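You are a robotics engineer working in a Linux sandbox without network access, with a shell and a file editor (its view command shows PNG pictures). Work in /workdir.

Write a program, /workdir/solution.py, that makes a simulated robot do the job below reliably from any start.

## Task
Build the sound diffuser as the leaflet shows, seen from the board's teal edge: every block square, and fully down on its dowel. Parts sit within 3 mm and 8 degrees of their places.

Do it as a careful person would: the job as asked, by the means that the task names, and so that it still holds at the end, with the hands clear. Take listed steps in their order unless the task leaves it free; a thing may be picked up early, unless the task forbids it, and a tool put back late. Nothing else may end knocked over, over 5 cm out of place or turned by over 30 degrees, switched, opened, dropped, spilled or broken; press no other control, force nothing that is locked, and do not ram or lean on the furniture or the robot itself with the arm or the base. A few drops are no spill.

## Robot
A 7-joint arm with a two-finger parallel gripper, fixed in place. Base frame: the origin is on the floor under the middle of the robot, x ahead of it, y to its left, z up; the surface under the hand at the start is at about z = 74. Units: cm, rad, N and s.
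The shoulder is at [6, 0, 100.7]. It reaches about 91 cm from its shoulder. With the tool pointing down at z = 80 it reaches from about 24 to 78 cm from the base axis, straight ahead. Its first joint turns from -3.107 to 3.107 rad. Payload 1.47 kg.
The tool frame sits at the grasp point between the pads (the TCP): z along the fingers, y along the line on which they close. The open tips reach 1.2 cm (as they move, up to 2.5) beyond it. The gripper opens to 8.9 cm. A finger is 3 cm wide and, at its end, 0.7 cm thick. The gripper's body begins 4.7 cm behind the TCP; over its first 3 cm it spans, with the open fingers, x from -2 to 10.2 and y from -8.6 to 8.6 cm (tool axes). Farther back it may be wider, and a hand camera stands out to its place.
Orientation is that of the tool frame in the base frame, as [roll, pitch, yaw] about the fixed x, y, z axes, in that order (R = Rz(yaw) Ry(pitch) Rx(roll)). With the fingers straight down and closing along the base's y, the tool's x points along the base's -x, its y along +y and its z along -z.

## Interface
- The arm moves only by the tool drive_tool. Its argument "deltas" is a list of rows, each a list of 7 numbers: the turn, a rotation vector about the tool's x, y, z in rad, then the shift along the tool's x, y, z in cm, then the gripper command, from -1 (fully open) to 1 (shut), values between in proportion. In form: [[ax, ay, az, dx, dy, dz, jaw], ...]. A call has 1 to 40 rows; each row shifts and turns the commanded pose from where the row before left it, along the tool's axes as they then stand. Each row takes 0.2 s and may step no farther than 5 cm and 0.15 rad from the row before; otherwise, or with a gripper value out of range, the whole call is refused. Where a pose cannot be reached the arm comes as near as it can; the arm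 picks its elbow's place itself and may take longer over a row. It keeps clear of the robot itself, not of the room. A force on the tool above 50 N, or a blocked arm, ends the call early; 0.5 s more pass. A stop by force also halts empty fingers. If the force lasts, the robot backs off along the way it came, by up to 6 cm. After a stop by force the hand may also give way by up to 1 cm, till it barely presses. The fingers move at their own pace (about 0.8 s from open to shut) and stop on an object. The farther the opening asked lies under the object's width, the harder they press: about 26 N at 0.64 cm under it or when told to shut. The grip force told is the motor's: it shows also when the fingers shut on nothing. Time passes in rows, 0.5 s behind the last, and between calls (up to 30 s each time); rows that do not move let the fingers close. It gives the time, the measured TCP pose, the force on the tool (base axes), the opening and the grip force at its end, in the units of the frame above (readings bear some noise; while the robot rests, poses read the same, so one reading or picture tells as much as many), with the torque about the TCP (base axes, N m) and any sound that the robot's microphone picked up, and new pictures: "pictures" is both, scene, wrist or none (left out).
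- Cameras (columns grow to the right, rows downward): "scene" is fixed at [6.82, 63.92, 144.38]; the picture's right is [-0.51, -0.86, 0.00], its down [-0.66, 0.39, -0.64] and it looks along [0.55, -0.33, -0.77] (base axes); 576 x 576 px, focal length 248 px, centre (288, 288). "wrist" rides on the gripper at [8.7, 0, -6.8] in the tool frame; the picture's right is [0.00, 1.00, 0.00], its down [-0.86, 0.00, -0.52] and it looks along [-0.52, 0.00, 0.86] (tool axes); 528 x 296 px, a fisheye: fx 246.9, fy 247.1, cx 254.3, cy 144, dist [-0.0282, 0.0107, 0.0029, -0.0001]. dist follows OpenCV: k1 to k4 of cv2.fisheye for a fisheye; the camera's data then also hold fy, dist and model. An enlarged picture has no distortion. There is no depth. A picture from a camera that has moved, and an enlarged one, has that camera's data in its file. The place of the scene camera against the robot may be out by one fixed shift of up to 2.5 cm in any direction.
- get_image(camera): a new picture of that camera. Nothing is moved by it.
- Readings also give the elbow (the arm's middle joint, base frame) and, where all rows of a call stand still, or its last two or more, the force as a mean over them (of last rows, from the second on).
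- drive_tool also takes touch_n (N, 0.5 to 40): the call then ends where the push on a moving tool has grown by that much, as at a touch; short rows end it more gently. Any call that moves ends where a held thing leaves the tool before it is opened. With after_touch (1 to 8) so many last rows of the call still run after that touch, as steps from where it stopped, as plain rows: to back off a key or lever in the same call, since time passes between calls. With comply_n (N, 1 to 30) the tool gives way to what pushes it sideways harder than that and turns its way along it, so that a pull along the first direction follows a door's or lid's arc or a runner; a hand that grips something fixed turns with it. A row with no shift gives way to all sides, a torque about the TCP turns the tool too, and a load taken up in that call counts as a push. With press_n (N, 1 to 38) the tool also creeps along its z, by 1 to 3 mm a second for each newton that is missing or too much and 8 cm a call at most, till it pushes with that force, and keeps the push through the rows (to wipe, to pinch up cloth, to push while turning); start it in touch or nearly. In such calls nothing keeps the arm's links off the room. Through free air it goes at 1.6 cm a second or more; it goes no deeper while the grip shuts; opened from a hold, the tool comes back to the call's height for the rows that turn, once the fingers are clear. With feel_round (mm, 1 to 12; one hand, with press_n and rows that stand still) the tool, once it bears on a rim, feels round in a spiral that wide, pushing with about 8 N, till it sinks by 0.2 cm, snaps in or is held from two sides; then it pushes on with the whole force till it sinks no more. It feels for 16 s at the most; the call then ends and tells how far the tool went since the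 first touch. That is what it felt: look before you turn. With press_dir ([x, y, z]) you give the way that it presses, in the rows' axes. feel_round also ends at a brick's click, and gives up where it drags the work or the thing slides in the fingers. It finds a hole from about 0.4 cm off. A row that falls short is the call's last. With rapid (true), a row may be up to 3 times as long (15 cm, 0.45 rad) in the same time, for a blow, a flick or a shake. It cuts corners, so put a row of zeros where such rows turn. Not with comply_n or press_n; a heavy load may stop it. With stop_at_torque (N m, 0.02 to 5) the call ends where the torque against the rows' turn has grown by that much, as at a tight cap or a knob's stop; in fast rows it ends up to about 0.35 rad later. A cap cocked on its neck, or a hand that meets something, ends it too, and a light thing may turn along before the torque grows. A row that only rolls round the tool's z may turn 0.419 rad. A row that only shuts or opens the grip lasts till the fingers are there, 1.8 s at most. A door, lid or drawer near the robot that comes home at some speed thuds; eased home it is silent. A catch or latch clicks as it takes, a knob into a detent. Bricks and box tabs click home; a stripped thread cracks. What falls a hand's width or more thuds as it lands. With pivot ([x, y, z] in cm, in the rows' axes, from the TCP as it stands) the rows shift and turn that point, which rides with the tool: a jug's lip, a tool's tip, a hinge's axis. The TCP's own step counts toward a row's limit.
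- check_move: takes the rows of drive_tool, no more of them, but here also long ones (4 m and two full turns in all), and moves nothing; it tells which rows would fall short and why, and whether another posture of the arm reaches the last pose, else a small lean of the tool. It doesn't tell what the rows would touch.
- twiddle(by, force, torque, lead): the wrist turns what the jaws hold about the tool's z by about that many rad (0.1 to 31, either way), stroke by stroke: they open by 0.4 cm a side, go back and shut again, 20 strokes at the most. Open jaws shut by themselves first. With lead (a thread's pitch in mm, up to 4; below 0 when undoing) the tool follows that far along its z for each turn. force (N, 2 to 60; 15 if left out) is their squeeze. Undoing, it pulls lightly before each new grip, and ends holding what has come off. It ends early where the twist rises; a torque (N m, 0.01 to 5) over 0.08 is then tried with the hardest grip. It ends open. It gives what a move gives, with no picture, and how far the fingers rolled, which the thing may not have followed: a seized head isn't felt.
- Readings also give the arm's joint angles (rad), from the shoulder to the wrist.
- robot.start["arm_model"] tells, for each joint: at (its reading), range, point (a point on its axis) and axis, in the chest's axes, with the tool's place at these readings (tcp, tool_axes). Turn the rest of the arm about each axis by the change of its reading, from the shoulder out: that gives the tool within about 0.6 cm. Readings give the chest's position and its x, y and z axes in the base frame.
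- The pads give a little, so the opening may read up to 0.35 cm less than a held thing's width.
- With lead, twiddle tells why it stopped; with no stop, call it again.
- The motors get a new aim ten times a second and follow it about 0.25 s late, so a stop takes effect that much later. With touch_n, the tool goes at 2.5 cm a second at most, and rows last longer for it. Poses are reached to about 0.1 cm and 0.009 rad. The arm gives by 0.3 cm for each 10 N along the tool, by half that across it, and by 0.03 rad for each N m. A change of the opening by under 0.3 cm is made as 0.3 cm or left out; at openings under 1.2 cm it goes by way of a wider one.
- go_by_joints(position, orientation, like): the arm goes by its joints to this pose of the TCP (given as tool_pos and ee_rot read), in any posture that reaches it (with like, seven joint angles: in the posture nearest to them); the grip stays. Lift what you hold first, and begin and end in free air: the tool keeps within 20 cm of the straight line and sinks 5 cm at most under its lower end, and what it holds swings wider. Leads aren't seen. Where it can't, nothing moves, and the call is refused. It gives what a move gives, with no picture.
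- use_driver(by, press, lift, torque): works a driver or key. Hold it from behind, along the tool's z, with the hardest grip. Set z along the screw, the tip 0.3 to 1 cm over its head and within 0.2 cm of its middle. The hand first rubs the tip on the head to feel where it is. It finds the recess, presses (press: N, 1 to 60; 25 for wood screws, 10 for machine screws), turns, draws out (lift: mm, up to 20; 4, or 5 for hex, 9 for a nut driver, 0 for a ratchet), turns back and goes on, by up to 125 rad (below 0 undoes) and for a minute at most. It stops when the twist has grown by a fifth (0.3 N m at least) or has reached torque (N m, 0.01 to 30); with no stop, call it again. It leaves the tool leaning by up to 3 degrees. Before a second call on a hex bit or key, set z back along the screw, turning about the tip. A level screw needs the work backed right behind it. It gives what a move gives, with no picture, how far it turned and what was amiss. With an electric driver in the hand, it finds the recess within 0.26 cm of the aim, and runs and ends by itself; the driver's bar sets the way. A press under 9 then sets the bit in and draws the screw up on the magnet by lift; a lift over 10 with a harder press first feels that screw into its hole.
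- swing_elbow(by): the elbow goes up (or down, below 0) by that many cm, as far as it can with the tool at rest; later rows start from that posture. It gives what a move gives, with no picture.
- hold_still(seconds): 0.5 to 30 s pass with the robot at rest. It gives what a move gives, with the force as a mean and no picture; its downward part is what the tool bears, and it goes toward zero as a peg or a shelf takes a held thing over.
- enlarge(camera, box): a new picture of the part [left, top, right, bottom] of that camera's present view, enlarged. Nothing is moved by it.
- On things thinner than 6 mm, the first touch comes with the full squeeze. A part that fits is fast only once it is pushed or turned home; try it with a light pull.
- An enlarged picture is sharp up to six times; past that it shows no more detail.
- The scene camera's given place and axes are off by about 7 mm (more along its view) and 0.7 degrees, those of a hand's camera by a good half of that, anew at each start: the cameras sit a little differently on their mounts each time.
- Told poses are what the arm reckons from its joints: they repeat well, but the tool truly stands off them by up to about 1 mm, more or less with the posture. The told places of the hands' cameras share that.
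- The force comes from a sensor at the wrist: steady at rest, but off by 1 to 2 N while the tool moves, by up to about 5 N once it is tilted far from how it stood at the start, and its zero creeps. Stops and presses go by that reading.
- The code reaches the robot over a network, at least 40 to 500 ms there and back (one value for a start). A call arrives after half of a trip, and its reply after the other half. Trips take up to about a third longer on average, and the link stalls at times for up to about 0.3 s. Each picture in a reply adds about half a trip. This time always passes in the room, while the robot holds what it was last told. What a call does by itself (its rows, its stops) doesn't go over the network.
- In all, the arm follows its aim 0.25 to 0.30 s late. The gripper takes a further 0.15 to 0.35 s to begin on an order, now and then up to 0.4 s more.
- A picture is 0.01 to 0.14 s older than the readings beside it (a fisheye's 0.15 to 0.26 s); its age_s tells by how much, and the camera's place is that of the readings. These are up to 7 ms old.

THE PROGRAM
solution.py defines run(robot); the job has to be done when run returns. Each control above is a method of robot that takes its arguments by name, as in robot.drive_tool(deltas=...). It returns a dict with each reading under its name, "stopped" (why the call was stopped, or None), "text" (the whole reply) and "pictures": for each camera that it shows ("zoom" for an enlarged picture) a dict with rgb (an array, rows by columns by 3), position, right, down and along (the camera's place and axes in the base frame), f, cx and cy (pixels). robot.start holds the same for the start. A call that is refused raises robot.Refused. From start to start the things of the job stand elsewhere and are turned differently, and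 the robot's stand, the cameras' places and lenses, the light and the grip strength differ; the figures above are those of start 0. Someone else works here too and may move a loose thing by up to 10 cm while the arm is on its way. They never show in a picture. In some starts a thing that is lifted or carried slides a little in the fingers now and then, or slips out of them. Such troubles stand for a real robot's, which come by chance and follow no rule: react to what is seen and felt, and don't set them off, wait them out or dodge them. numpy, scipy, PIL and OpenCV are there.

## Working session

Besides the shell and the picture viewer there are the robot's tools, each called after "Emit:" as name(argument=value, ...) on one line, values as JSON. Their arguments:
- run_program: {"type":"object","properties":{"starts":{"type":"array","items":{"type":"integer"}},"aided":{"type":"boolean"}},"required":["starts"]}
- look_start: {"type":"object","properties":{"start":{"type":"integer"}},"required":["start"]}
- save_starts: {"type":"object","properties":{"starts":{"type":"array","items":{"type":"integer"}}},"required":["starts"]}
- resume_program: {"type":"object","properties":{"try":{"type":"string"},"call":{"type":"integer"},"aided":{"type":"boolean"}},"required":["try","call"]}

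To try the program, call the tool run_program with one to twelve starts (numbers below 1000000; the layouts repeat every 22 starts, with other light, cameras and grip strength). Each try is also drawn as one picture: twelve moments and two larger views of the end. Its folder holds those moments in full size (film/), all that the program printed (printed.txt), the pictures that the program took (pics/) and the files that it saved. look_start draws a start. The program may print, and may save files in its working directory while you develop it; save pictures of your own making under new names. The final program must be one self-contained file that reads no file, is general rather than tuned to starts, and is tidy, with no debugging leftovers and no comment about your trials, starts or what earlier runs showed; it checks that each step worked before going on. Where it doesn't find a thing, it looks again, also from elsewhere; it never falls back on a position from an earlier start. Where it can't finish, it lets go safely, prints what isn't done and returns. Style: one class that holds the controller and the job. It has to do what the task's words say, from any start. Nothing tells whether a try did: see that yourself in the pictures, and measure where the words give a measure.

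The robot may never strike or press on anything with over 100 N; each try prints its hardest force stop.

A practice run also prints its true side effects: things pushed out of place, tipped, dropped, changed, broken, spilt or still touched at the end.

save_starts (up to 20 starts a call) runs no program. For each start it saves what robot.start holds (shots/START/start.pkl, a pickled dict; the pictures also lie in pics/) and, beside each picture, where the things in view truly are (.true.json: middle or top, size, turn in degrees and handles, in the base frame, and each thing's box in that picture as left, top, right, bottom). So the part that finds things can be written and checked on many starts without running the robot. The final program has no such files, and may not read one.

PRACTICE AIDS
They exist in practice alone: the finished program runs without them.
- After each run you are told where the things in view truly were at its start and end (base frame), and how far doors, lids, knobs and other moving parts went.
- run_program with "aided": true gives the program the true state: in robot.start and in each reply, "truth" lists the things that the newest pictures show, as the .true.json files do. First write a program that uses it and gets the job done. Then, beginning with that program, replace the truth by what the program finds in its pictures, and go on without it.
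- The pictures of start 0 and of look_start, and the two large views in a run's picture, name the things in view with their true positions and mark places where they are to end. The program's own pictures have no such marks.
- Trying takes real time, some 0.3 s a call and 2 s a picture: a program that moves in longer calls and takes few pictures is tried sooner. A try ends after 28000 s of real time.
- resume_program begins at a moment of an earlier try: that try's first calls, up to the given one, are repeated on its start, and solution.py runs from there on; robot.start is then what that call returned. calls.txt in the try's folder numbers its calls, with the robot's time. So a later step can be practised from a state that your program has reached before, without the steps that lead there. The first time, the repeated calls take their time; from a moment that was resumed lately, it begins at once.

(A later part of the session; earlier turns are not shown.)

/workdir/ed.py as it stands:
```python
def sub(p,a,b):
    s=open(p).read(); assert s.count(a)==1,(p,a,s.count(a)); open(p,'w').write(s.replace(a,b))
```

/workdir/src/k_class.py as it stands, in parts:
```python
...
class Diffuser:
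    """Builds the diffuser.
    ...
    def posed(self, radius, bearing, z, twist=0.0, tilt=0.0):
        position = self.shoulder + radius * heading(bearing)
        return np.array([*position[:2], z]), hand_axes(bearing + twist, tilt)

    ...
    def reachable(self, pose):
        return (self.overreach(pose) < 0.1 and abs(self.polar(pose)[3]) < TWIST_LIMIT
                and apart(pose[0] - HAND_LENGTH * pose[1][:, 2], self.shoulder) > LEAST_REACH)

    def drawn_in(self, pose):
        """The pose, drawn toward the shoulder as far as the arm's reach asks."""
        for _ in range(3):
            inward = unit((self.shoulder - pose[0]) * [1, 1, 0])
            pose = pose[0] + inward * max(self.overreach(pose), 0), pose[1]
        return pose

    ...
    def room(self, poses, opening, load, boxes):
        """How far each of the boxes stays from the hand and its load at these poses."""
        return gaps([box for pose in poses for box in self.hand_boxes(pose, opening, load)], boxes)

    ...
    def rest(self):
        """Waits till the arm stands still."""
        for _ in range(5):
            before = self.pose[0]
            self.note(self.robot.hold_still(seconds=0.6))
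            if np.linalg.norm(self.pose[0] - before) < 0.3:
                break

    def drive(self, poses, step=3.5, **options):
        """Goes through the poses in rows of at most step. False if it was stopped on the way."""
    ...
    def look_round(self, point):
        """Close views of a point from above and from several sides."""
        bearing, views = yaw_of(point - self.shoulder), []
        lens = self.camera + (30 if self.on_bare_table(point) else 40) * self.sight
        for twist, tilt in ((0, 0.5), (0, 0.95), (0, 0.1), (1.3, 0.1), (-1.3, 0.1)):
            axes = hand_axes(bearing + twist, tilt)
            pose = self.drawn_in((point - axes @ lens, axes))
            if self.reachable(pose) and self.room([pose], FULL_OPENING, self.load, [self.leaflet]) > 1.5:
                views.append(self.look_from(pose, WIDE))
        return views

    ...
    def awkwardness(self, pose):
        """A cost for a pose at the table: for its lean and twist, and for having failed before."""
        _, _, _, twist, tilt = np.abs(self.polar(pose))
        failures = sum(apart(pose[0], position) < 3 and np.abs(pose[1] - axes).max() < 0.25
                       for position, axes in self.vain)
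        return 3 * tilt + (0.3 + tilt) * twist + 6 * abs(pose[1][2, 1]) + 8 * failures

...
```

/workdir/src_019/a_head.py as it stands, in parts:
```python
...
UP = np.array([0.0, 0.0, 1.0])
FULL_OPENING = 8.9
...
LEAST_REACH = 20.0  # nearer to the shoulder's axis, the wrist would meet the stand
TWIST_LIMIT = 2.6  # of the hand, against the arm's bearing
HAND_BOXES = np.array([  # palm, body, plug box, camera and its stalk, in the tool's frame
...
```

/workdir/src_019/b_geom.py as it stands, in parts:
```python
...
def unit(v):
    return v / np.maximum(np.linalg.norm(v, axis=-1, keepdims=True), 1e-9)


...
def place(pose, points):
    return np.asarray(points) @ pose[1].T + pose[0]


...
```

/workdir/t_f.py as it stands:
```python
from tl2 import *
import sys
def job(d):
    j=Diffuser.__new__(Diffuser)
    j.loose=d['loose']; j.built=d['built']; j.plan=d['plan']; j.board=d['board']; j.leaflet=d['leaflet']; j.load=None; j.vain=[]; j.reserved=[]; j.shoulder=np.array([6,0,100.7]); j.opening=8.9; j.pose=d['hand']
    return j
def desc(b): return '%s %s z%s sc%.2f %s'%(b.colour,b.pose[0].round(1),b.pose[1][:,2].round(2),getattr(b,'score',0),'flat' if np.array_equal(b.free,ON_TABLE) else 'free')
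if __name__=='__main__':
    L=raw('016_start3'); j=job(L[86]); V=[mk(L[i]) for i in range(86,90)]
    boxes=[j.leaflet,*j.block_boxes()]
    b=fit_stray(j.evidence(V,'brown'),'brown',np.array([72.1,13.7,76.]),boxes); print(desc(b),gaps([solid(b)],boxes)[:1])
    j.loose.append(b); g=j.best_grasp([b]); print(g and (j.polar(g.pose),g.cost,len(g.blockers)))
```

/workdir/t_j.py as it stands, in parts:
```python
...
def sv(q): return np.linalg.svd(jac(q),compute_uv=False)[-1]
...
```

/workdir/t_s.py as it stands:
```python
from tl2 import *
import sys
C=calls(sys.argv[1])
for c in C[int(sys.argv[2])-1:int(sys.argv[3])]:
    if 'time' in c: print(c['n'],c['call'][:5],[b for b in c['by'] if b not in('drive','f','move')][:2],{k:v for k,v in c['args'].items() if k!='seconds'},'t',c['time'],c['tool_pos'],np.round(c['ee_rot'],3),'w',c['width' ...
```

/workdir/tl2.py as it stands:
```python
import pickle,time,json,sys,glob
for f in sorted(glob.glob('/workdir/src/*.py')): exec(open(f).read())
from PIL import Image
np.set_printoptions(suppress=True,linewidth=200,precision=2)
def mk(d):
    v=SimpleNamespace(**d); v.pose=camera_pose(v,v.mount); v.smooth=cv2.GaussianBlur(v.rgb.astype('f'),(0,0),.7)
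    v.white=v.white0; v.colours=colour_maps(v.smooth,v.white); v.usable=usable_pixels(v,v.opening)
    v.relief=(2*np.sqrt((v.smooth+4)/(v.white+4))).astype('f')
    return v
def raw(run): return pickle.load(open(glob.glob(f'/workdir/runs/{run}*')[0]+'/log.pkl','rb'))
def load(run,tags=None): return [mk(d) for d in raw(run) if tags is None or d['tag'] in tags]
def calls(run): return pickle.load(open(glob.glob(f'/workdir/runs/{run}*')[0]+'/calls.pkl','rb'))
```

```bash
cd /workdir && export OMP_NUM_THREADS=1 && cat > t_j4.py <<'E'
from t_j import *
R=pickle.load(open('tmp/sv.pkl','rb'))
D=[(np.linalg.norm(r[1]-[8.5,0,-1]),r) for r in R]
for lo,hi in((0,4),(4,6),(6,8),(8,10),(10,12),(12,14),(14,18),(18,25)):
    S=[r for d,r in D if lo<=d<hi]; print(lo,hi,len(S),np.percentile([r[0] for r in S],[0,10,50]).round(3).tolist(),dict(Counter(r[2] for r in S)))
for d,r in sorted(D,key=lambda x:x[1][0])[:18]: print('%.3f %.1f'%(r[0],d),r[2])
E
python3 t_j4.py; python3 t_s.py 020_start115 290 312
```

```text
0 4 5 [0.014, 0.021, 0.052] {'approach': 1, 'park': 2, 'lower': 1, 'look_round': 1}
4 6 11 [0.021, 0.028, 0.034] {'park': 8, 'lower': 1, 'look_round': 2}
6 8 19 [0.039, 0.039, 0.116] {'look_round': 14, 'lower': 1, 'park': 4}
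8 10 24 [0.076, 0.114, 0.146] {'look_round': 18, 'park': 4, 'lower': 2}
10 12 38 [0.056, 0.098, 0.187] {'look_round': 15, 'measure_board': 15, 'lower': 5, 'park': 3}
12 14 36 [0.061, 0.12, 0.149] {'look_round': 22, 'measure_board': 10, 'lower': 1, 'park': 2, 'approach': 1}
14 18 284 [0.121, 0.129, 0.303] {'measure_board': 15, 'survey': 130, 'look_round': 93, 'read_leaflet': 36, 'park': 4, 'approach': 2, 'lower': 4}
18 25 811 [0.12, 0.245, 0.306] {'find_board': 46, 'measure_board': 42, 'read_leaflet': 45, 'survey': 458, 'look_round': 179, 'approach': 13, 'park': 17, 'lower': 11}
0.014 2.7 approach
0.021 4.2 park
0.028 5.0 park
0.030 4.7 park
0.030 1.5 park
0.032 4.9 park
0.033 5.3 park
0.034 5.6 park
0.039 6.4 park
0.039 6.4 park
0.039 6.4 park
0.044 6.3 park
0.052 3.4 look_round
0.056 10.4 look_round
0.057 5.7 look_round
0.060 4.6 look_round
0.061 12.1 park
0.064 56.9 look_round
290 hold_ ['rest', 'look'] {} t 534.3 [49.45, 25.8, 90.07] [-3.13 -0.75  0.9 ] w 6.2 F [0.5, -0.5, -0.4] 
292 drive ['approach', 'pick'] {'deltas': (8, -0.3932584269662922), 'touch_n': 5} t 539.9 [50.15, 25.11, 82.42] [-2.8  -0.73  0.69] w 6.2 F [0.6, -0.5, -0.8] 
293 hold_ ['rest', 'look'] {} t 541.2 [50.16, 25.12, 82.43] [-2.8  -0.73  0.69] w 6.2 F [0.6, -0.5, -0.7] 
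295 drive ['approach', 'pick'] {'deltas': (6, -0.3932584269662922), 'touch_n': 5} t 544.5 [49.6, 26.02, 78.89] [-3.02 -0.55  0.84] w 6.2 F [0.7, -0.7, -0.5] 
296 drive ['set_fingers', 'pick'] {'deltas': (3, 1.0)} t 546.3 [49.67, 25.97, 79.02] [-3.02 -0.55  0.84] w 4.11 F [2.6, -0.9, 1.7] 
297 drive ['carry', 'carry'] {'deltas': (39, 1.0)} t 555.3 [13.29, 47.51, 90.74] [-3.12 -0.76  1.41] w 4.11 F [25.0, 0.5, 6.4] 
298 hold_ ['rest', 'look'] {} t 556.6 [12.5, 45.8, 88.74] [-3.13 -0.74  1.46] w 3.96 F [19.3, -2.1, -9.8] 
299 hold_ ['rest', 'look'] {} t 557.9 [19.32, 46.77, 90.99] [-3.13 -0.76  1.29] w 4.11 F [40.0, 2.3, 5.4] 
300 hold_ ['rest', 'look'] {} t 559.2 [4.23, 48.74, 91.12] [-3.12 -0.78  1.57] w 4.0 F [-28.9, 3.5, 2.0] 
301 hold_ ['rest', 'look'] {} t 560.5 [2.91, 48.19, 90.48] [-3.13 -0.77  1.62] w 4.0 F [-32.8, -2.2, -1.5] 
302 hold_ ['rest', 'look'] {} t 562.3 [12.62, 47.77, 90.85] [-3.12 -0.78  1.42] w 4.0 F [-21.8, 11.4, 7.1] 
304 drive ['park', 'work_toward'] {'deltas': (10, 1.0), 'touch_n': 5} t 565.0 [16.9, 45.29, 90.34] [ 3.13 -0.75  1.36] w 4.0 F [-32.4, -12.6, -16.4] 
305 hold_ ['rest', 'park'] {} t 566.8 [35.6, 46.51, 105.95] [-3.04 -1.04  0.93] w 4.0 F [3.4, -2.4, 1.6] 
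306 hold_ ['rest', 'park'] {} t 568.1 [35.49, 46.5, 105.6] [-3.05 -1.04  0.94] w 4.0 F [1.5, -0.7, -0.9] 
307 hold_ ['rest', 'park'] {} t 569.3 [35.44, 46.52, 105.58] [-3.05 -1.04  0.94] w 4.0 F [0.9, -0.4, -0.7] 
308 drive ['rise', 'review'] {'deltas': (3, 1.0)} t 570.6 [35.44, 46.52, 105.58] [-3.05 -1.04  0.94] w 4.0 F [0.9, -0.4, -0.7] 
309 drive ['go_home', 'review'] {'deltas': (9, 1.0)} t 574.5 [31.72, 40.54, 106.0] [ 3.14 -0.2   1.  ] w 4.0 F [1.0, -0.6, -1.0] 
310 go_by ['by_joints', 'unfold'] {'position': [31.718887659837605, 40.53824715603492, 106.0], 'orientation': [3.141592653589793, -0.19999999999999996, 1.0053293515588342], 'like': [1.0053293515588344, 0.0, 0.0, 2.0, 0.0, 1.0, 0.0]} t 576.9 [31.71, 40.52, 105.99] [ 3.14 -0.2   1.01] w 4.0 F [0.7, -1.0, -1.0] 
311 drive ['set_fingers', 'survey'] {'deltas': (3, 1.0)} t 578.1 [31.7, 40.51, 106.03] [ 3.14 -0.2   1.01] w 4.0 F [0.6, -1.1, -1.0] 
312 drive ['travel', 'look_from'] {'deltas': (20, 1.0)} t 582.9 [55.41, -6.62, 107.9] [ 3.14 -0.7  -0.13] w 4.0 F [0.9, -0.1, -0.7] 
```

```bash
cd /workdir && cp -r src src_020 && python3 - <<'E'
from ed import sub
sub('src/a_head.py','''TWIST_LIMIT = 2.6''','''STRAIGHT_ELBOW = np.array([-8.5, 0.0, -59.6])  # in the tool's frame, with the wrist straight
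UPPER_ARM, ELBOW_OFFSET = 29.3, 5.2
TWIST_LIMIT = 2.6''')
sub('src/k_class.py','''    def drawn_in(self, pose):''','''    def unsteadiness(self, pose, rise=0.0):
        """Above 0 where, within this rise, the arm sways: upper arm upright and wrist straight."""
        upright = self.shoulder + UPPER_ARM * UP + ELBOW_OFFSET * unit(pose[1][:, 2] * [1, 1, 0])
        offset = upright - place(pose, STRAIGHT_ELBOW)
        return max(10 - np.linalg.norm(offset - np.clip(offset[2], 0, rise) * UP), 0)

    def drawn_in(self, pose):''')
sub('src/k_class.py','''            if np.linalg.norm(self.pose[0] - before) < 0.3:
                break
''','''            if np.linalg.norm(self.pose[0] - before) < 0.3:
                return
        raise InterruptedError("the arm does not come to rest")
''')
sub('src/k_class.py','''            if self.reachable(pose) and self.room([pose], FULL_OPENING, self.load, [self.leaflet]) > 1.5:
''','''            room = self.room([pose], FULL_OPENING, self.load, [self.leaflet])
            if self.reachable(pose) and not self.unsteadiness(pose) and room > 1.5:
''')
sub('src/k_class.py','''        """A cost for a pose at the table: for its lean and twist, and for having failed before."""''','''        """A cost for a pose at the table: for lean, twist and sway, and for having failed before."""''')
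sub('src/k_class.py','''        return 3 * tilt + (0.3 + tilt) * twist + 6 * abs(pose[1][2, 1]) + 8 * failures''','''        return (3 * tilt + (0.3 + tilt) * twist + 6 * abs(pose[1][2, 1])
                + 1.5 * self.unsteadiness(pose, 20) + 8 * failures)''')
E
./mk.sh && cat t_f.py | head -30; cat > t_j5.py <<'E'
from t_f import *
j=Diffuser.__new__(Diffuser); j.shoulder=np.array([6,0,100.7])
for tilt in (0,.15,.3,.45,.6,.75,.9,1.05):
    print(tilt,[ '%.0f'%j.unsteadiness(j.posed(r,0.3,79,0,tilt),20) for r in range(28,76,4)], [ '%.0f'%j.unsteadiness(j.posed(r,0.3,79,0.25,tilt),20) for r in range(28,76,4)])
E
python3 t_j5.py
```

```text
1573 lines
from tl2 import *
import sys
def job(d):
    j=Diffuser.__new__(Diffuser)
    j.loose=d['loose']; j.built=d['built']; j.plan=d['plan']; j.board=d['board']; j.leaflet=d['leaflet']; j.load=None; j.vain=[]; j.reserved=[]; j.shoulder=np.array([6,0,100.7]); j.opening=8.9; j.pose=d['hand']
    return j
def desc(b): return '%s %s z%s sc%.2f %s'%(b.colour,b.pose[0].round(1),b.pose[1][:,2].round(2),getattr(b,'score',0),'flat' if np.array_equal(b.free,ON_TABLE) else 'free')
if __name__=='__main__':
    L=raw('016_start3'); j=job(L[86]); V=[mk(L[i]) for i in range(86,90)]
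    boxes=[j.leaflet,*j.block_boxes()]
    b=fit_stray(j.evidence(V,'brown'),'brown',np.array([72.1,13.7,76.]),boxes); print(desc(b),gaps([solid(b)],boxes)[:1])
    j.loose.append(b); g=j.best_grasp([b]); print(g and (j.polar(g.pose),g.cost,len(g.blockers)))
0 ['0', '0', '0', '0', '0', '0', '0', '0', '0', '0', '0', '0'] ['0', '0', '0', '0', '0', '0', '0', '0', '0', '0', '0', '0']
0.15 ['1', '0', '0', '0', '0', '0', '0', '0', '0', '0', '0', '0'] ['0', '0', '0', '0', '0', '0', '0', '0', '0', '0', '0', '0']
0.3 ['5', '6', '4', '0', '0', '0', '0', '0', '0', '0', '0', '0'] ['1', '1', '0', '0', '0', '0', '0', '0', '0', '0', '0', '0']
0.45 ['0', '3', '7', '9', '5', '1', '0', '0', '0', '0', '0', '0'] ['0', '0', '0', '0', '0', '0', '0', '0', '0', '0', '0', '0']
0.6 ['0', '0', '0', '4', '8', '8', '4', '0', '0', '0', '0', '0'] ['0', '0', '0', '0', '0', '0', '0', '0', '0', '0', '0', '0']
0.75 ['0', '0', '0', '0', '2', '6', '10', '6', '2', '0', '0', '0'] ['0', '0', '0', '0', '0', '0', '0', '0', '0', '0', '0', '0']
0.9 ['0', '0', '0', '0', '0', '1', '5', '9', '7', '3', '0', '0'] ['0', '0', '0', '0', '0', '0', '0', '0', '0', '0', '0', '0']
1.05 ['0', '0', '0', '0', '0', '0', '0', '0', '1', '1', '0', '0'] ['0', '0', '0', '0', '0', '0', '0', '0', '0', '0', '0', '0']
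```

Emit:
run_program(starts=[115,116,117,118,119,120,121,122])

```text
start 115: the program ran to its end; ended at 1328 s after 721 calls; force stops 0; side effects: none; picture: runs/021_start115/film.png
truly, at the start (base frame, cm): medium diffuser block middle [33.0, 56.8, 77.8], turned 168.0 degrees; short diffuser block middle [17.4, 59.9, 75.3], turned 127.0 degrees; tall diffuser block middle [24.1, 48.6, 79.1], turned -126.0 degrees; low diffuser block middle [45.4, 20.5, 76.5], turned -12.0 degrees; medium diffuser block middle [37.2, 25.5, 77.8], turned 7.0 degrees; low diffuser block middle [73.0, -1.4, 76.5], turned 89.0 degrees; tall diffuser block middle [58.7, 1.7, 79.1], turned 53.0 degrees; medium diffuser block middle [79.5, 16.8, 77.8], turned -150.0 degrees; short diffuser block middle [85.5, 9.4, 75.3], turned 125.0 degrees; medium diffuser block middle [26.4, 37.3, 77.8], turned -57.0 degrees; low diffuser block middle [59.0, 12.9, 76.5], turned -19.0 degrees; short diffuser block middle [43.5, 46.8, 75.3], turned 83.0 degrees; tall diffuser block middle [68.5, 22.7, 79.1], turned 74.0 degrees; tall diffuser block middle [24.9, 69.6, 79.1], turned 83.0 degrees; low diffuser block middle [41.7, 66.4, 76.5], turned 65.0 degrees; short diffuser block middle [12.4, 48.5, 75.3], turned 67.0 degrees
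truly, at the end (base frame, cm): medium diffuser block middle [51.6, 43.6, 79.3], turned 135.0 degrees; short diffuser block middle [60.4, 28.9, 76.8], turned 135.0 degrees; tall diffuser block middle [57.5, 37.7, 80.6], turned -135.0 degrees; low diffuser block middle [51.6, 31.9, 78.0], turned 45.0 degrees; medium diffuser block middle [57.5, 31.9, 79.3], turned 45.0 degrees; low diffuser block middle [60.4, 34.8, 78.0], turned 135.0 degrees; tall diffuser block middle [57.5, 26.0, 80.6], turned 135.0 degrees; medium diffuser block middle [48.7, 34.8, 79.3], turned -135.0 degrees; short diffuser block middle [48.7, 28.9, 76.8], turned -135.0 degrees; medium diffuser block middle [63.4, 31.8, 79.3], turned -45.0 degrees; low diffuser block middle [48.7, 40.7, 78.0], turned -45.0 degrees; short diffuser block middle [54.6, 28.9, 76.8], turned 135.0 degrees; tall diffuser block middle [51.6, 37.7, 80.6], turned 135.0 degrees; tall diffuser block middle [42.8, 34.8, 80.6], turned 45.0 degrees; low diffuser block middle [54.6, 23.0, 78.0], turned 135.0 degrees; short diffuser block middle [54.6, 40.7, 76.8], turned 45.0 degrees
Looking again: a block slipped out of the fingers.
Looking again: a block slipped out of the fingers.
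The diffuser is built.
built 17 calls 721 pics 144 t 1328.3

start 116: the program ran to its end; ended at 1984 s after 988 calls; force stops 0; side effects: none; picture: runs/021_start116/film.png
truly, at the start (base frame, cm): medium diffuser block middle [18.6, 40.7, 77.8], turned 66.0 degrees; short diffuser block middle [39.1, 57.4, 75.3], turned -130.0 degrees; tall diffuser block middle [53.1, 48.7, 79.1], turned 68.0 degrees; low diffuser block middle [64.8, -6.7, 76.5], turned -121.0 degrees; medium diffuser block middle [35.2, 49.4, 77.8], turned -26.0 degrees; low diffuser block middle [81.4, -1.8, 76.5], turned -152.0 degrees; tall diffuser block middle [49.4, 11.9, 79.1], turned 73.0 degrees; medium diffuser block middle [63.2, 8.8, 77.8], turned 130.0 degrees; short diffuser block middle [88.3, 10.5, 75.3], turned 114.0 degrees; medium diffuser block middle [40.0, 67.4, 77.8], turned 72.0 degrees; low diffuser block middle [89.9, 1.6, 76.5], turned 157.0 degrees; short diffuser block middle [30.7, 32.2, 75.3], turned 52.0 degrees; tall diffuser block middle [40.7, 19.3, 79.1], turned 173.0 degrees; tall diffuser block middle [12.8, 49.3, 79.1], turned 170.0 degrees; low diffuser block middle [45.6, 45.4, 76.5], turned 88.0 degrees; short diffuser block middle [28.6, 43.3, 75.3], turned 65.0 degrees
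truly, at the end (base frame, cm): medium diffuser block middle [55.2, 40.0, 79.3], turned 45.0 degrees; short diffuser block middle [64.0, 25.3, 76.8], turned -135.0 degrees; tall diffuser block middle [55.2, 34.1, 80.6], turned 45.0 degrees; low diffuser block middle [52.3, 37.0, 78.0], turned -45.0 degrees; medium diffuser block middle [67.0, 28.2, 79.3], turned -45.0 degrees; low diffuser block middle [55.2, 28.2, 78.0], turned -135.0 degrees; tall diffuser block middle [61.1, 22.4, 80.6], turned 135.0 degrees; medium diffuser block middle [61.1, 28.2, 79.3], turned 135.0 degrees; short diffuser block middle [52.3, 25.3, 76.8], turned 45.0 degrees; medium diffuser block middle [52.3, 31.2, 79.3], turned 45.0 degrees; low diffuser block middle [49.4, 28.2, 78.0], turned -135.0 degrees; short diffuser block middle [58.2, 37.0, 76.8], turned 45.0 degrees; tall diffuser block middle [46.4, 31.2, 80.6], turned -135.0 degrees; tall diffuser block middle [61.1, 34.1, 80.6], turned 135.0 degrees; low diffuser block middle [64.0, 31.2, 78.0], turned -45.0 degrees; short diffuser block middle [58.1, 25.3, 76.8], turned 45.0 degrees
Looking again: a block slipped out of the fingers.
Looking again: a block slipped out of the fingers.
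Looking again: a block is not where it was.
Looking again: a block slipped out of the fingers.
Looking again: a block slipped out of the fingers.
The diffuser is built.
built 17 calls 988 pics 216 t 1984.0

start 117: the program ran to its end; ended at 1001 s after 519 calls; force stops 0; side effects: none; picture: runs/021_start117/film.png
truly, at the start (base frame, cm): medium diffuser block middle [37.2, 42.6, 77.8], turned -60.0 degrees; short diffuser block middle [69.8, 37.3, 75.3], turned -115.0 degrees; tall diffuser block middle [61.9, 27.2, 79.1], turned 84.0 degrees; low diffuser block middle [68.9, -23.7, 76.5], turned -105.0 degrees; medium diffuser block middle [33.4, 21.3, 77.8], turned 129.0 degrees; low diffuser block middle [49.5, -23.8, 76.5], turned 166.0 degrees; tall diffuser block middle [37.4, -24.9, 79.1], turned -45.0 degrees; medium diffuser block middle [36.5, 1.1, 77.8], turned 160.0 degrees; short diffuser block middle [35.4, -32.7, 75.3], turned -175.0 degrees; medium diffuser block middle [59.4, 40.1, 77.8], turned -43.0 degrees; low diffuser block middle [52.0, -32.7, 76.5], turned -72.0 degrees; short diffuser block middle [35.2, 34.9, 75.3], turned -25.0 degrees; tall diffuser block middle [58.8, -17.0, 79.1], turned 32.0 degrees; tall diffuser block middle [73.3, 44.6, 79.1], turned -62.0 degrees; low diffuser block middle [47.7, 44.6, 76.5], turned -71.0 degrees; short diffuser block middle [49.5, 28.7, 75.3], turned 24.0 degrees
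truly, at the end (base frame, cm): medium diffuser block middle [37.2, 42.6, 77.8], turned -60.0 degrees; short diffuser block middle [44.9, 6.1, 76.8], turned -90.0 degrees; tall diffuser block middle [61.9, 27.2, 79.1], turned 84.0 degrees; low diffuser block middle [57.3, 1.9, 78.0], turned -90.0 degrees; medium diffuser block middle [33.4, 21.3, 77.8], turned 129.0 degrees; low diffuser block middle [44.9, 10.2, 78.0], turned 180.0 degrees; tall diffuser block middle [37.4, -24.9, 79.1], turned -45.0 degrees; medium diffuser block middle [36.5, 1.1, 77.8], turned 160.0 degrees; short diffuser block middle [49.0, 1.9, 76.8], turned -90.0 degrees; medium diffuser block middle [59.4, 40.1, 77.8], turned -43.0 degrees; low diffuser block middle [44.3, -24.3, 76.0], turned 148.0 degrees; short diffuser block middle [53.2, -2.2, 76.8], turned -90.0 degrees; tall diffuser block middle [58.8, -17.0, 79.1], turned 32.0 degrees; tall diffuser block middle [73.3, 44.6, 79.1], turned -62.0 degrees; low diffuser block middle [53.2, 14.3, 78.0], turned -90.0 degrees; short diffuser block middle [57.3, 10.2, 76.8], turned 0.0 degrees
Looking again: a block is not where it was.
Looking again: a block slipped out of the fingers.
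Not finished: a block can't be brought to its place. Blocks still to be set: red, brown, brown, brown, brown, tan, tan, tan, tan.
built 8 calls 519 pics 119 t 1000.9

start 118: the program ran to its end; ended at 1600 s after 810 calls; force stops 0; side effects: none; picture: runs/021_start118/film.png
truly, at the start (base frame, cm): medium diffuser block middle [30.6, 57.7, 77.8], turned -61.0 degrees; short diffuser block middle [20.6, 39.0, 75.3], turned 127.0 degrees; tall diffuser block middle [36.2, 17.0, 79.1], turned -111.0 degrees; low diffuser block middle [48.8, 3.9, 76.5], turned 172.0 degrees; medium diffuser block middle [37.8, 66.7, 77.8], turned -158.0 degrees; low diffuser block middle [69.8, -8.3, 76.5], turned 156.0 degrees; tall diffuser block middle [78.2, 8.7, 79.1], turned -44.0 degrees; medium diffuser block middle [57.2, -0.9, 77.8], turned 77.0 degrees; short diffuser block middle [63.7, 14.6, 75.3], turned -178.0 degrees; medium diffuser block middle [27.5, 25.0, 77.8], turned 70.0 degrees; low diffuser block middle [67.3, -16.3, 76.5], turned -145.0 degrees; short diffuser block middle [20.6, 49.3, 75.3], turned 21.0 degrees; tall diffuser block middle [78.4, -4.8, 79.1], turned 38.0 degrees; tall diffuser block middle [32.3, 37.9, 79.1], turned 150.0 degrees; low diffuser block middle [37.6, 45.3, 76.5], turned -59.0 degrees; short diffuser block middle [45.4, 53.6, 75.3], turned 36.0 degrees
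truly, at the end (base frame, cm): medium diffuser block middle [54.0, 28.3, 79.3], turned -45.0 degrees; short diffuser block middle [51.1, 25.3, 76.8], turned 135.0 degrees; tall diffuser block middle [48.1, 34.1, 80.6], turned -135.0 degrees; low diffuser block middle [57.0, 31.2, 78.0], turned -135.0 degrees; medium diffuser block middle [45.2, 31.2, 79.3], turned -135.0 degrees; low diffuser block middle [42.3, 28.2, 78.0], turned 135.0 degrees; tall diffuser block middle [54.0, 22.4, 80.6], turned -135.0 degrees; medium diffuser block middle [48.2, 40.0, 79.3], turned 136.0 degrees; short diffuser block middle [51.1, 37.1, 76.8], turned -135.0 degrees; medium diffuser block middle [59.9, 28.2, 79.3], turned 45.0 degrees; low diffuser block middle [48.2, 28.2, 78.0], turned -135.0 degrees; short diffuser block middle [45.2, 25.3, 76.8], turned -45.0 degrees; tall diffuser block middle [39.3, 31.2, 80.6], turned 45.0 degrees; tall diffuser block middle [54.0, 34.1, 80.6], turned 135.0 degrees; low diffuser block middle [45.2, 37.0, 78.0], turned -45.0 degrees; short diffuser block middle [57.0, 25.3, 76.8], turned 45.0 degrees
Looking again: a block is not where it was.
Looking again: a block slipped out of the fingers.
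Looking again: a block slipped out of the fingers.
Looking again: a block slipped out of the fingers.
The diffuser is built.
built 17 calls 810 pics 180 t 1599.8

start 119: the program ran to its end; ended at 1576 s after 733 calls; force stops 0; side effects: none; picture: runs/021_start119/film.png
truly, at the start (base frame, cm): medium diffuser block middle [28.3, 69.2, 77.8], turned 20.0 degrees; short diffuser block middle [16.1, 66.9, 75.3], turned -124.0 degrees; tall diffuser block middle [2.0, 51.3, 79.1], turned -11.0 degrees; low diffuser block middle [60.3, 34.3, 76.5], turned 164.0 degrees; medium diffuser block middle [29.5, 58.1, 77.8], turned -99.0 degrees; low diffuser block middle [71.8, 23.7, 76.5], turned -20.0 degrees; tall diffuser block middle [59.1, 20.7, 79.1], turned 55.0 degrees; medium diffuser block middle [43.6, 17.9, 77.8], turned -32.0 degrees; short diffuser block middle [62.9, 9.1, 75.3], turned -163.0 degrees; medium diffuser block middle [14.2, 46.7, 77.8], turned -14.0 degrees; low diffuser block middle [49.9, 7.3, 76.5], turned 101.0 degrees; short diffuser block middle [30.0, 29.3, 75.3], turned -131.0 degrees; tall diffuser block middle [54.8, 12.4, 79.1], turned 95.0 degrees; tall diffuser block middle [35.0, 65.3, 79.1], turned -38.0 degrees; low diffuser block middle [15.8, 78.4, 76.5], turned 175.0 degrees; short diffuser block middle [20.2, 56.2, 75.3], turned -64.0 degrees
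truly, at the end (base frame, cm): medium diffuser block middle [34.6, 41.8, 79.3], turned -45.0 degrees; short diffuser block middle [34.6, 35.9, 76.8], turned -135.0 degrees; tall diffuser block middle [37.5, 44.7, 80.6], turned -45.0 degrees; low diffuser block middle [37.5, 38.9, 78.0], turned 135.0 degrees; medium diffuser block middle [49.2, 38.9, 79.3], turned -135.0 degrees; low diffuser block middle [34.6, 47.7, 78.0], turned 45.0 degrees; tall diffuser block middle [43.4, 33.0, 80.6], turned 45.0 degrees; medium diffuser block middle [43.4, 38.9, 79.3], turned -45.0 degrees; short diffuser block middle [40.5, 35.9, 76.8], turned -135.0 degrees; medium diffuser block middle [37.5, 50.6, 79.3], turned -45.0 degrees; low diffuser block middle [31.7, 38.9, 78.0], turned 135.0 degrees; short diffuser block middle [40.4, 47.7, 76.8], turned -135.0 degrees; tall diffuser block middle [43.4, 44.7, 80.6], turned 135.0 degrees; tall diffuser block middle [28.7, 41.8, 80.6], turned -45.0 degrees; low diffuser block middle [40.5, 30.1, 78.0], turned 135.0 degrees; short diffuser block middle [46.3, 36.0, 76.8], turned 135.0 degrees
Looking again: a block is not where it was.
Looking again: the fingers missed a block.
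Looking again: a block is not where it was.
The diffuser is built.
built 17 calls 733 pics 156 t 1575.5

start 120: the program ran to its end; ended at 1359 s after 769 calls; force stops 0; side effects: none; picture: runs/021_start120/film.png
truly, at the start (base frame, cm): medium diffuser block middle [32.7, 29.6, 77.8], turned 126.0 degrees; short diffuser block middle [34.4, 57.4, 75.3], turned -15.0 degrees; tall diffuser block middle [52.4, 54.5, 79.1], turned 117.0 degrees; low diffuser block middle [50.1, -26.7, 76.5], turned -35.0 degrees; medium diffuser block middle [33.9, 18.9, 77.8], turned -19.0 degrees; low diffuser block middle [33.4, -12.7, 76.5], turned 112.0 degrees; tall diffuser block middle [41.8, -26.1, 79.1], turned -34.0 degrees; medium diffuser block middle [57.3, -3.5, 77.8], turned -142.0 degrees; short diffuser block middle [31.9, -1.5, 75.3], turned 171.0 degrees; medium diffuser block middle [40.1, 39.2, 77.8], turned 60.0 degrees; low diffuser block middle [44.9, -14.3, 76.5], turned -115.0 degrees; short diffuser block middle [59.8, 37.1, 75.3], turned 111.0 degrees; tall diffuser block middle [66.6, -20.0, 79.1], turned -23.0 degrees; tall diffuser block middle [77.2, 38.5, 79.1], turned 53.0 degrees; low diffuser block middle [48.5, 46.0, 76.5], turned 31.0 degrees; short diffuser block middle [51.6, 35.3, 75.3], turned 66.0 degrees
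truly, at the end (base frame, cm): medium diffuser block middle [57.3, 7.8, 79.3], turned 90.0 degrees; short diffuser block middle [49.0, 11.9, 76.8], turned 180.0 degrees; tall diffuser block middle [49.0, 7.8, 80.6], turned 90.0 degrees; low diffuser block middle [57.3, 11.9, 78.0], turned 0.0 degrees; medium diffuser block middle [53.2, 12.0, 79.3], turned 0.0 degrees; low diffuser block middle [49.0, 16.1, 78.0], turned 180.0 degrees; tall diffuser block middle [57.3, 16.1, 80.6], turned 0.0 degrees; medium diffuser block middle [49.0, 20.3, 79.3], turned -180.0 degrees; short diffuser block middle [44.9, 16.1, 76.8], turned 180.0 degrees; medium diffuser block middle [57.3, 24.4, 79.3], turned -1.0 degrees; low diffuser block middle [44.9, 7.8, 78.0], turned 180.0 degrees; short diffuser block middle [57.3, 20.3, 76.8], turned 90.0 degrees; tall diffuser block middle [53.2, 20.2, 80.6], turned 0.0 degrees; tall diffuser block middle [44.9, 24.4, 80.6], turned -1.0 degrees; low diffuser block middle [44.9, 20.2, 78.0], turned -1.0 degrees; short diffuser block middle [53.2, 7.8, 76.8], turned 0.0 degrees
Looking again: a block slipped out of the fingers.
Looking again: a block slipped out of the fingers.
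Looking again: a block slipped out of the fingers.
Looking again: a block slipped out of the fingers.
The diffuser is built.
built 17 calls 769 pics 165 t 1359.4

start 121: the program ran to its end; ended at 1214 s after 641 calls; force stops 0; side effects: none; picture: runs/021_start121/film.png
truly, at the start (base frame, cm): medium diffuser block middle [45.0, 55.4, 77.8], turned 112.0 degrees; short diffuser block middle [16.9, 47.8, 75.3], turned 56.0 degrees; tall diffuser block middle [28.0, 28.4, 79.1], turned -178.0 degrees; low diffuser block middle [74.5, 2.0, 76.5], turned 159.0 degrees; medium diffuser block middle [3.7, 48.5, 77.8], turned 138.0 degrees; low diffuser block middle [65.1, 16.3, 76.5], turned -59.0 degrees; tall diffuser block middle [84.2, 1.3, 79.1], turned 160.0 degrees; medium diffuser block middle [60.8, 7.5, 77.8], turned 157.0 degrees; short diffuser block middle [66.8, -6.4, 75.3], turned 150.0 degrees; medium diffuser block middle [34.1, 49.9, 77.8], turned 7.0 degrees; low diffuser block middle [43.0, 10.2, 76.5], turned 52.0 degrees; short diffuser block middle [44.8, 71.3, 75.3], turned -12.0 degrees; tall diffuser block middle [39.8, 17.1, 79.1], turned -47.0 degrees; tall diffuser block middle [21.9, 54.4, 79.1], turned 35.0 degrees; low diffuser block middle [36.7, 60.9, 76.5], turned -126.0 degrees; short diffuser block middle [29.1, 40.7, 75.3], turned -27.0 degrees
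truly, at the end (base frame, cm): medium diffuser block middle [45.2, 31.2, 79.3], turned 45.0 degrees; short diffuser block middle [51.0, 25.4, 76.8], turned 45.0 degrees; tall diffuser block middle [54.0, 22.4, 80.6], turned 136.0 degrees; low diffuser block middle [51.0, 19.5, 78.0], turned -135.0 degrees; medium diffuser block middle [54.0, 28.3, 79.3], turned 135.0 degrees; low diffuser block middle [56.9, 31.3, 78.0], turned -45.0 degrees; tall diffuser block middle [39.3, 31.2, 80.6], turned -135.0 degrees; medium diffuser block middle [48.1, 40.1, 79.3], turned -135.0 degrees; short diffuser block middle [51.0, 37.1, 76.8], turned 135.0 degrees; medium diffuser block middle [59.8, 28.3, 79.3], turned -45.0 degrees; low diffuser block middle [45.2, 37.1, 78.0], turned 135.0 degrees; short diffuser block middle [45.2, 25.4, 76.8], turned -45.0 degrees; tall diffuser block middle [53.9, 34.2, 80.6], turned -45.0 degrees; tall diffuser block middle [48.1, 34.2, 80.6], turned 45.0 degrees; low diffuser block middle [48.1, 28.3, 78.0], turned 135.0 degrees; short diffuser block middle [56.9, 25.4, 76.8], turned -44.0 degrees
Looking again: a block is not where it was.
The diffuser is built.
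built 17 calls 641 pics 122 t 1213.4

start 122: the program ran to its end; ended at 1026 s after 579 calls; force stops 0; side effects: none; picture: runs/021_start122/film.png
truly, at the start (base frame, cm): medium diffuser block middle [15.1, 56.2, 77.8], turned -111.0 degrees; short diffuser block middle [24.1, 75.9, 75.3], turned -178.0 degrees; tall diffuser block middle [44.1, 62.5, 79.1], turned -64.0 degrees; low diffuser block middle [45.9, 13.4, 76.5], turned -54.0 degrees; medium diffuser block middle [6.7, 58.9, 77.8], turned -118.0 degrees; low diffuser block middle [31.1, 28.6, 76.5], turned -144.0 degrees; tall diffuser block middle [74.5, 13.2, 79.1], turned -4.0 degrees; medium diffuser block middle [61.4, 21.3, 77.8], turned 27.0 degrees; short diffuser block middle [58.1, 12.7, 75.3], turned -164.0 degrees; medium diffuser block middle [30.5, 43.4, 77.8], turned 166.0 degrees; low diffuser block middle [71.1, 22.6, 76.5], turned -85.0 degrees; short diffuser block middle [31.5, 67.3, 75.3], turned -177.0 degrees; tall diffuser block middle [74.9, -5.9, 79.1], turned 76.0 degrees; tall diffuser block middle [33.3, 58.9, 79.1], turned 27.0 degrees; low diffuser block middle [35.6, 48.6, 76.5], turned 14.0 degrees; short diffuser block middle [53.7, 52.0, 75.3], turned 25.0 degrees
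truly, at the end (base frame, cm): medium diffuser block middle [59.8, 35.4, 79.3], turned -135.0 degrees; short diffuser block middle [45.1, 32.5, 76.8], turned 135.0 degrees; tall diffuser block middle [39.2, 38.4, 80.6], turned -45.0 degrees; low diffuser block middle [45.1, 44.2, 78.0], turned -45.0 degrees; medium diffuser block middle [45.1, 38.4, 79.3], turned -135.0 degrees; low diffuser block middle [56.8, 38.4, 78.0], turned -135.0 degrees; tall diffuser block middle [48.0, 41.3, 80.6], turned 45.0 degrees; medium diffuser block middle [48.0, 47.2, 79.3], turned 45.0 degrees; short diffuser block middle [51.0, 44.3, 76.8], turned -45.0 degrees; medium diffuser block middle [53.9, 35.4, 79.3], turned 135.0 degrees; low diffuser block middle [42.1, 35.4, 78.0], turned -135.0 degrees; short diffuser block middle [56.8, 32.5, 76.8], turned 135.0 degrees; tall diffuser block middle [53.9, 41.3, 80.6], turned 135.0 degrees; tall diffuser block middle [53.9, 29.6, 80.6], turned 46.0 degrees; low diffuser block middle [50.9, 26.6, 78.0], turned 46.0 degrees; short diffuser block middle [51.0, 32.5, 76.8], turned 45.0 degrees
Looking again: a block is not where it was.
The diffuser is built.
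built 17 calls 579 pics 118 t 1025.6
```

```bash
cd /workdir && grep -n "" runs/021_start117/trace.txt | sed -n '60,200p' | cut -c1-200
```

```text
60:204 t410 stop {'press_n': 12, 'comply_n': 2} foot [4.16 6.29 0.02] F [-0.9, 0.2, 9.6] [0.02, 0.08, 0.07] []
61:204 t410 insert True
62:206 t415 short [-0.11  0.04 -0.59] [51.24  0.04 89.08 -0.04  0.01] [0.545, 0.251, -0.538, 1.997, 0.161, 0.927, -0.075]
63:208 t416 follow_board [-0.13  0.18] 0.07
64:208 t416 inspect True (3, 3) [-0.03 -0.29 -0.39] 0.1 0.95 0.95
65:208 t416 choose 0 red [ 49.6 -23.8  76.5] z[0. 0. 1.] sc0.92 flat [49.68 -0.5  79.47  0.26  0.  ] o6.2 c0 0s
66:217 t434 unfold None
67:254 t499 find_stray red red [ 52.8 -16.5  76.5] z[0. 0. 1.] sc0.99 flat 29s
68:254 t499 survey 17 [] []
69:266 t524 inspect True (1, 3) [ 0.15 -0.03  0.28] 0.2 0.97 0.97
70:266 t524 inspect True (4, 2) [0.28 0.01 0.37] 0.7 0.99 0.99
71:266 t524 inspect True (3, 1) [ 0.04 -0.22  0.24] 0.0 0.94 0.94
72:266 t524 inspect True (2, 0) [ 0.06  0.02 -0.01] 0.6 0.95 0.95
73:266 t524 inspect True (3, 3) [0.64 0.08 0.64] 0.0 0.92 0.92
74:266 t524 choose 0 red [47.7 44.7 76.5] z[0. 0. 1.] sc0.97 flat [61.13  0.82 79.47 -0.5   0.  ] o6.2 c0 0s
75:274 t542 pick w 4.0
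76:275 t549 carry 6.2
77:277 t551 measure_load True [-0.07  0.    0.44] -0.0
78:277 t551 follow_board [-0.11 -0.27] -0.07
79:290 t572 stop {'touch_n': 10} foot [-8.25  2.08  0.93] F [-0.6, 0.4, 0.3] [-0.09, 0.03, 0.01] ['stopped in row 8: touch; the commanded pose now lies on the ']
80:291 t574 stop {'press_n': 10} foot [-8.23  2.08 -0.02] F [-4.3, -0.5, 9.3] [0.0, 0.27, 0.04] []
81:292 t576 stop {'press_n': 12, 'comply_n': 2} foot [-8.24  2.1  -0.03] F [-0.8, 0.9, 9.8] [-0.1, 0.06, -0.06] []
82:292 t576 insert True
83:294 t581 short [-0.07 -0.01 -0.55] [49.26  0.3  89.11 -0.3   0.  ] [0.168, 0.162, 0.133, 2.073, -0.03, 0.904, 0.319]
84:296 t582 follow_board [ 0.31 -0.28] -0.0
85:296 t582 inspect True (0, 2) [ 0.01 -0.02 -0.32] 0.2 0.88 0.88
86:296 t582 choose 0 red [ 52.1 -32.7  76.5] z[0. 0. 1.] sc0.97 flat [56.52 -0.62 79.47 -0.64  0.  ] o6.2 c0 0s
87:304 t600 pick w 4.0
88:305 t605 LOST [ 54.7  -19.47  92.09] [25.59  3.6  16.62] ['drive', 'drive', 'move', 'carry', 'carry', 'set_on']
89:308 t610 unfold None
90:345 t678 find_stray red red [ 44.4 -24.3  76. ] z[-0.84  0.54  0.  ] sc1.00 flat 31s
91:345 t678 survey 17 [] []
92:357 t703 inspect True (1, 3) [-0.08  0.38  0.51] 0.1 0.98 0.98
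93:357 t703 inspect True (4, 2) [0.09 0.51 0.26] 0.5 1.00 1.00
94:357 t703 inspect True (3, 1) [-0.11  0.24  0.33] 0.3 0.94 0.94
95:357 t703 inspect True (2, 0) [-0.01  0.54  0.08] 0.4 0.95 0.95
96:357 t703 inspect True (3, 3) [0.3  0.48 0.82] 0.2 0.91 0.91
97:357 t703 inspect True (0, 2) [0.32 0.67 0.49] 0.2 0.88 0.88
98:357 t703 choose 0 red [ 31.5 -39.7  76.5] z[0. 0. 1.] sc0.85 flat [47.17 -1.   79.47 -0.66  0.  ] o6.2 c0 1s
99:365 t722 pick w 4.0
100:367 t733 carry 12.4
101:369 t734 measure_load True [-0.01  0.    0.43] -0.1
102:369 t734 follow_board [0.02 0.59] -0.0
103:377 t753 stop {'touch_n': 10} foot [ 0.01 -2.05  0.01] F [0.2, 0.8, 1.3] [-0.15, 0.06, 0.01] ['stopped in row 12: touch; the commanded pose now lies on the']
104:378 t754 stop {'press_n': 12, 'comply_n': 2} foot [ 0.02 -2.04 -0.  ] F [-0.2, 0.5, 9.4] [-0.02, 0.19, -0.01] []
105:378 t754 insert True
106:382 t760 follow_board [ 0.05 -0.25] -0.01
107:382 t760 inspect True (2, 1) [ 0.07 -0.29 -0.09] 0.3 0.88 0.88
108:382 t760 choose 0 red [ 52.8 -16.5  76.5] z[0. 0. 1.] sc0.99 flat [49.63 -0.34 79.47  0.07  0.  ] o6.2 c2 1s
109:390 t778 pick w 4.0
110:391 t784 carry 12.5
111:393 t786 measure_load True [-0.05  0.    0.46] -0.2
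112:393 t786 follow_board [-0.16  0.28] 0.02
113:403 t806 stop {'touch_n': 10} foot [-4.14 -6.25  0.91] F [-0.3, 0.6, 0.4] [-0.14, 0.03, 0.01] ['stopped in row 8: touch; the commanded pose now lies on the ']
114:404 t808 stop {'press_n': 10} foot [-4.13 -6.26  0.01] F [-2.1, 0.5, 6.1] [-0.22, 0.06, -0.01] []
115:405 t810 stop {'press_n': 12, 'comply_n': 2} foot [-4.12 -6.26 -0.01] F [-1.1, 1.6, 8.5] [-0.26, -0.01, 0.0] []
116:405 t810 insert True
117:409 t816 follow_board [-0.11 -0.12] -0.02
118:409 t816 inspect True (1, 0) [-0.13 -0.32 -0.82] 0.3 0.88 0.88
119:409 t816 choose 2 red [ 44.4 -24.3  76. ] z[-0.84  0.54  0.  ] sc1.00 flat [45.43 -0.56 77.39 -0.01  0.  ] o6.2 c24 1s
120:412 t822 approach False red [ 44.4 -24.2  76. ] z[ 0.83 -0.55 -0.  ] sc1.00 flat [ 0.26 -0.29]
121:413 t824 choose 1 red [ 44.4 -24.2  76. ] z[ 0.83 -0.55 -0.  ] sc1.00 flat [46.05 -0.56 77.82 -0.02 -0.52] o6.2 c13 1s
122:416 t828 approach False red [ 44.4 -24.2  76. ] z[-0.84  0.55  0.  ] sc1.00 flat [0.43 0.51]
123:417 t830 choose 2 red [ 44.4 -24.2  76. ] z[-0.84  0.55  0.  ] sc1.00 flat [45.42 -0.56 77.39 -0.02  0.  ] o6.2 c24 1s
124:420 t834 approach False red [ 44.4 -24.3  76. ] z[ 0.84 -0.55 -0.  ] sc1.00 flat [ 0.32 -0.3 ]
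125:421 t836 choose 1 red [ 44.4 -24.3  76. ] z[ 0.84 -0.55 -0.  ] sc1.00 flat [46.05 -0.56 77.82 -0.02 -0.52] o6.2 c13 1s
126:424 t840 approach False red [ 44.4 -24.2  76. ] z[-0.84  0.55  0.  ] sc1.00 flat [0.44 0.51]
127:425 t842 choose 2 red [ 44.4 -24.2  76. ] z[-0.84  0.55  0.  ] sc1.00 flat [45.4  -0.56 77.39 -0.02  0.  ] o6.2 c24 1s
128:428 t847 approach False red [ 44.4 -24.2  76. ] z[ 0.84 -0.55 -0.  ] sc1.00 flat [ 0.35 -0.3 ]
129:429 t849 choose 1 red [ 44.4 -24.2  76. ] z[ 0.84 -0.55 -0.  ] sc1.00 flat [46.01 -0.56 77.82 -0.02 -0.52] o6.2 c13 1s
130:435 t860 approach False red [ 44.4 -24.2  76. ] z[-0.84  0.55  0.  ] sc1.00 flat [1.38 0.78]
131:436 t862 choose 2 red [ 44.4 -24.2  76. ] z[-0.84  0.55  0.  ] sc1.00 flat [45.36 -0.56 77.39 -0.02  0.  ] o6.2 c24 1s
132:439 t867 approach False red [ 44.4 -24.2  76. ] z[ 0.84 -0.55 -0.  ] sc1.00 flat [ 0.33 -0.29]
133:440 t869 choose 1 red [ 44.4 -24.2  76. ] z[ 0.84 -0.55 -0.  ] sc1.00 flat [46.05 -0.56 77.82 -0.02 -0.52] o6.2 c13 1s
134:443 t873 approach False red [ 44.4 -24.2  76. ] z[-0.84  0.55  0.  ] sc1.00 flat [0.41 0.51]
135:444 t875 choose 2 red [ 44.4 -24.2  76. ] z[-0.84  0.55  0.  ] sc1.00 flat [45.42 -0.56 77.39 -0.02  0.  ] o6.2 c24 1s
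136:447 t879 approach False red [ 44.4 -24.3  76. ] z[ 0.84 -0.55 -0.  ] sc1.00 flat [ 0.26 -0.29]
137:448 t881 choose 1 red [ 44.4 -24.3  76. ] z[ 0.84 -0.55 -0.  ] sc1.00 flat [46.09 -0.56 77.82 -0.02 -0.52] o6.2 c13 1s
138:451 t886 approach False red [ 44.4 -24.2  76. ] z[-0.84  0.55  0.  ] sc1.00 flat [0.43 0.51]
139:452 t887 choose 2 red [ 44.4 -24.2  76. ] z[-0.84  0.55  0.  ] sc1.00 flat [45.41 -0.56 77.39 -0.02  0.  ] o6.2 c24 1s
140:455 t892 approach False red [ 44.4 -24.2  76. ] z[ 0.84 -0.55 -0.  ] sc1.00 flat [ 0.34 -0.29]
141:456 t894 choose 1 red [ 44.4 -24.2  76. ] z[ 0.84 -0.55 -0.  ] sc1.00 flat [46.04 -0.56 77.82 -0.02 -0.52] o6.2 c13 1s
142:459 t898 approach False red [ 44.4 -24.2  76. ] z[-0.84  0.55  0.  ] sc1.00 flat [0.44 0.51]
143:460 t900 choose 2 red [ 44.4 -24.2  76. ] z[-0.84  0.55  0.  ] sc1.00 flat [45.39 -0.56 77.39 -0.02  0.  ] o6.2 c24 1s
144:463 t904 approach False red [ 44.4 -24.2  76. ] z[ 0.84 -0.55 -0.  ] sc1.00 flat [ 0.26 -0.29]
145:464 t906 choose 1 red [ 44.4 -24.2  76. ] z[ 0.84 -0.55 -0.  ] sc1.00 flat [46.05 -0.56 77.82 -0.02 -0.52] o6.2 c13 1s
146:467 t910 approach False red [ 44.4 -24.2  76. ] z[-0.84  0.55  0.  ] sc1.00 flat [0.45 0.51]
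147:468 t912 choose 2 red [ 44.4 -24.2  76. ] z[-0.84  0.55  0.  ] sc1.00 flat [45.41 -0.56 77.39 -0.02  0.  ] o6.2 c24 1s
148:471 t916 approach False red [ 44.4 -24.2  76. ] z[ 0.83 -0.55 -0.  ] sc1.00 flat [ 0.32 -0.3 ]
149:472 t918 choose 1 red [ 44.4 -24.2  76. ] z[ 0.83 -0.55 -0.  ] sc1.00 flat [46.07 -0.56 77.82 -0.02 -0.52] o6.2 c13 1s
150:478 t929 approach False red [ 44.4 -24.2  76. ] z[-0.84  0.55  0.  ] sc1.00 flat [1.32 0.77]
151:479 t932 choose 2 red [ 44.4 -24.2  76. ] z[-0.84  0.55  0.  ] sc1.00 flat [45.37 -0.56 77.39 -0.02  0.  ] o6.2 c24 1s
152:482 t936 approach False red [ 44.4 -24.2  76. ] z[ 0.83 -0.55 -0.  ] sc1.00 flat [ 0.38 -0.29]
153:483 t938 choose 1 red [ 44.4 -24.2  76. ] z[ 0.83 -0.55 -0.  ] sc1.00 flat [46.04 -0.56 77.82 -0.02 -0.52] o6.2 c13 1s
154:486 t942 approach False red [ 44.4 -24.2  76. ] z[-0.84  0.55  0.  ] sc1.00 flat [0.44 0.51]
155:487 t944 choose 2 red [ 44.4 -24.2  76. ] z[-0.84  0.55  0.  ] sc1.00 flat [45.41 -0.56 77.39 -0.02  0.  ] o6.2 c24 1s
156:490 t949 approach False red [ 44.4 -24.2  76. ] z[ 0.84 -0.55 -0.  ] sc1.00 flat [ 0.3  -0.29]
157:491 t951 choose 1 red [ 44.4 -24.2  76. ] z[ 0.84 -0.55 -0.  ] sc1.00 flat [46.05 -0.56 77.82 -0.02 -0.52] o6.2 c13 1s
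158:497 t962 approach False red [ 44.4 -24.2  76. ] z[-0.84  0.55  0.  ] sc1.00 flat [1.36 0.78]
159:498 t964 choose 2 red [ 44.4 -24.2  76. ] z[-0.84  0.55  0.  ] sc1.00 flat [45.4  -0.56 77.39 -0.02  0.  ] o6.2 c24 1s
160:501 t969 approach False red [ 44.4 -24.2  76. ] z[ 0.84 -0.55 -0.  ] sc1.00 flat [ 0.28 -0.29]
161:502 t971 choose 1 red [ 44.4 -24.2  76. ] z[ 0.84 -0.55 -0.  ] sc1.00 flat [46.06 -0.56 77.82 -0.02 -0.52] o6.2 c13 1s
162:508 t982 approach False red [ 44.4 -24.2  76. ] z[-0.84  0.55  0.  ] sc1.00 flat [1.37 0.78]
163:509 t984 choose 2 red [ 44.4 -24.2  76. ] z[-0.84  0.55  0.  ] sc1.00 flat [45.36 -0.56 77.39 -0.02  0.  ] o6.2 c24 1s
164:512 t989 approach False red [ 44.4 -24.2  76. ] z[ 0.84 -0.55 -0.  ] sc1.00 flat [ 0.33 -0.29]
165:513 t991 choose 1 red [ 44.4 -24.2  76. ] z[ 0.84 -0.55 -0.  ] sc1.00 flat [46.06 -0.56 77.82 -0.02 -0.52] o6.2 c13 1s
166:516 t995 approach False red [ 44.4 -24.2  76. ] z[-0.84  0.55  0.  ] sc1.00 flat [0.45 0.51]
```

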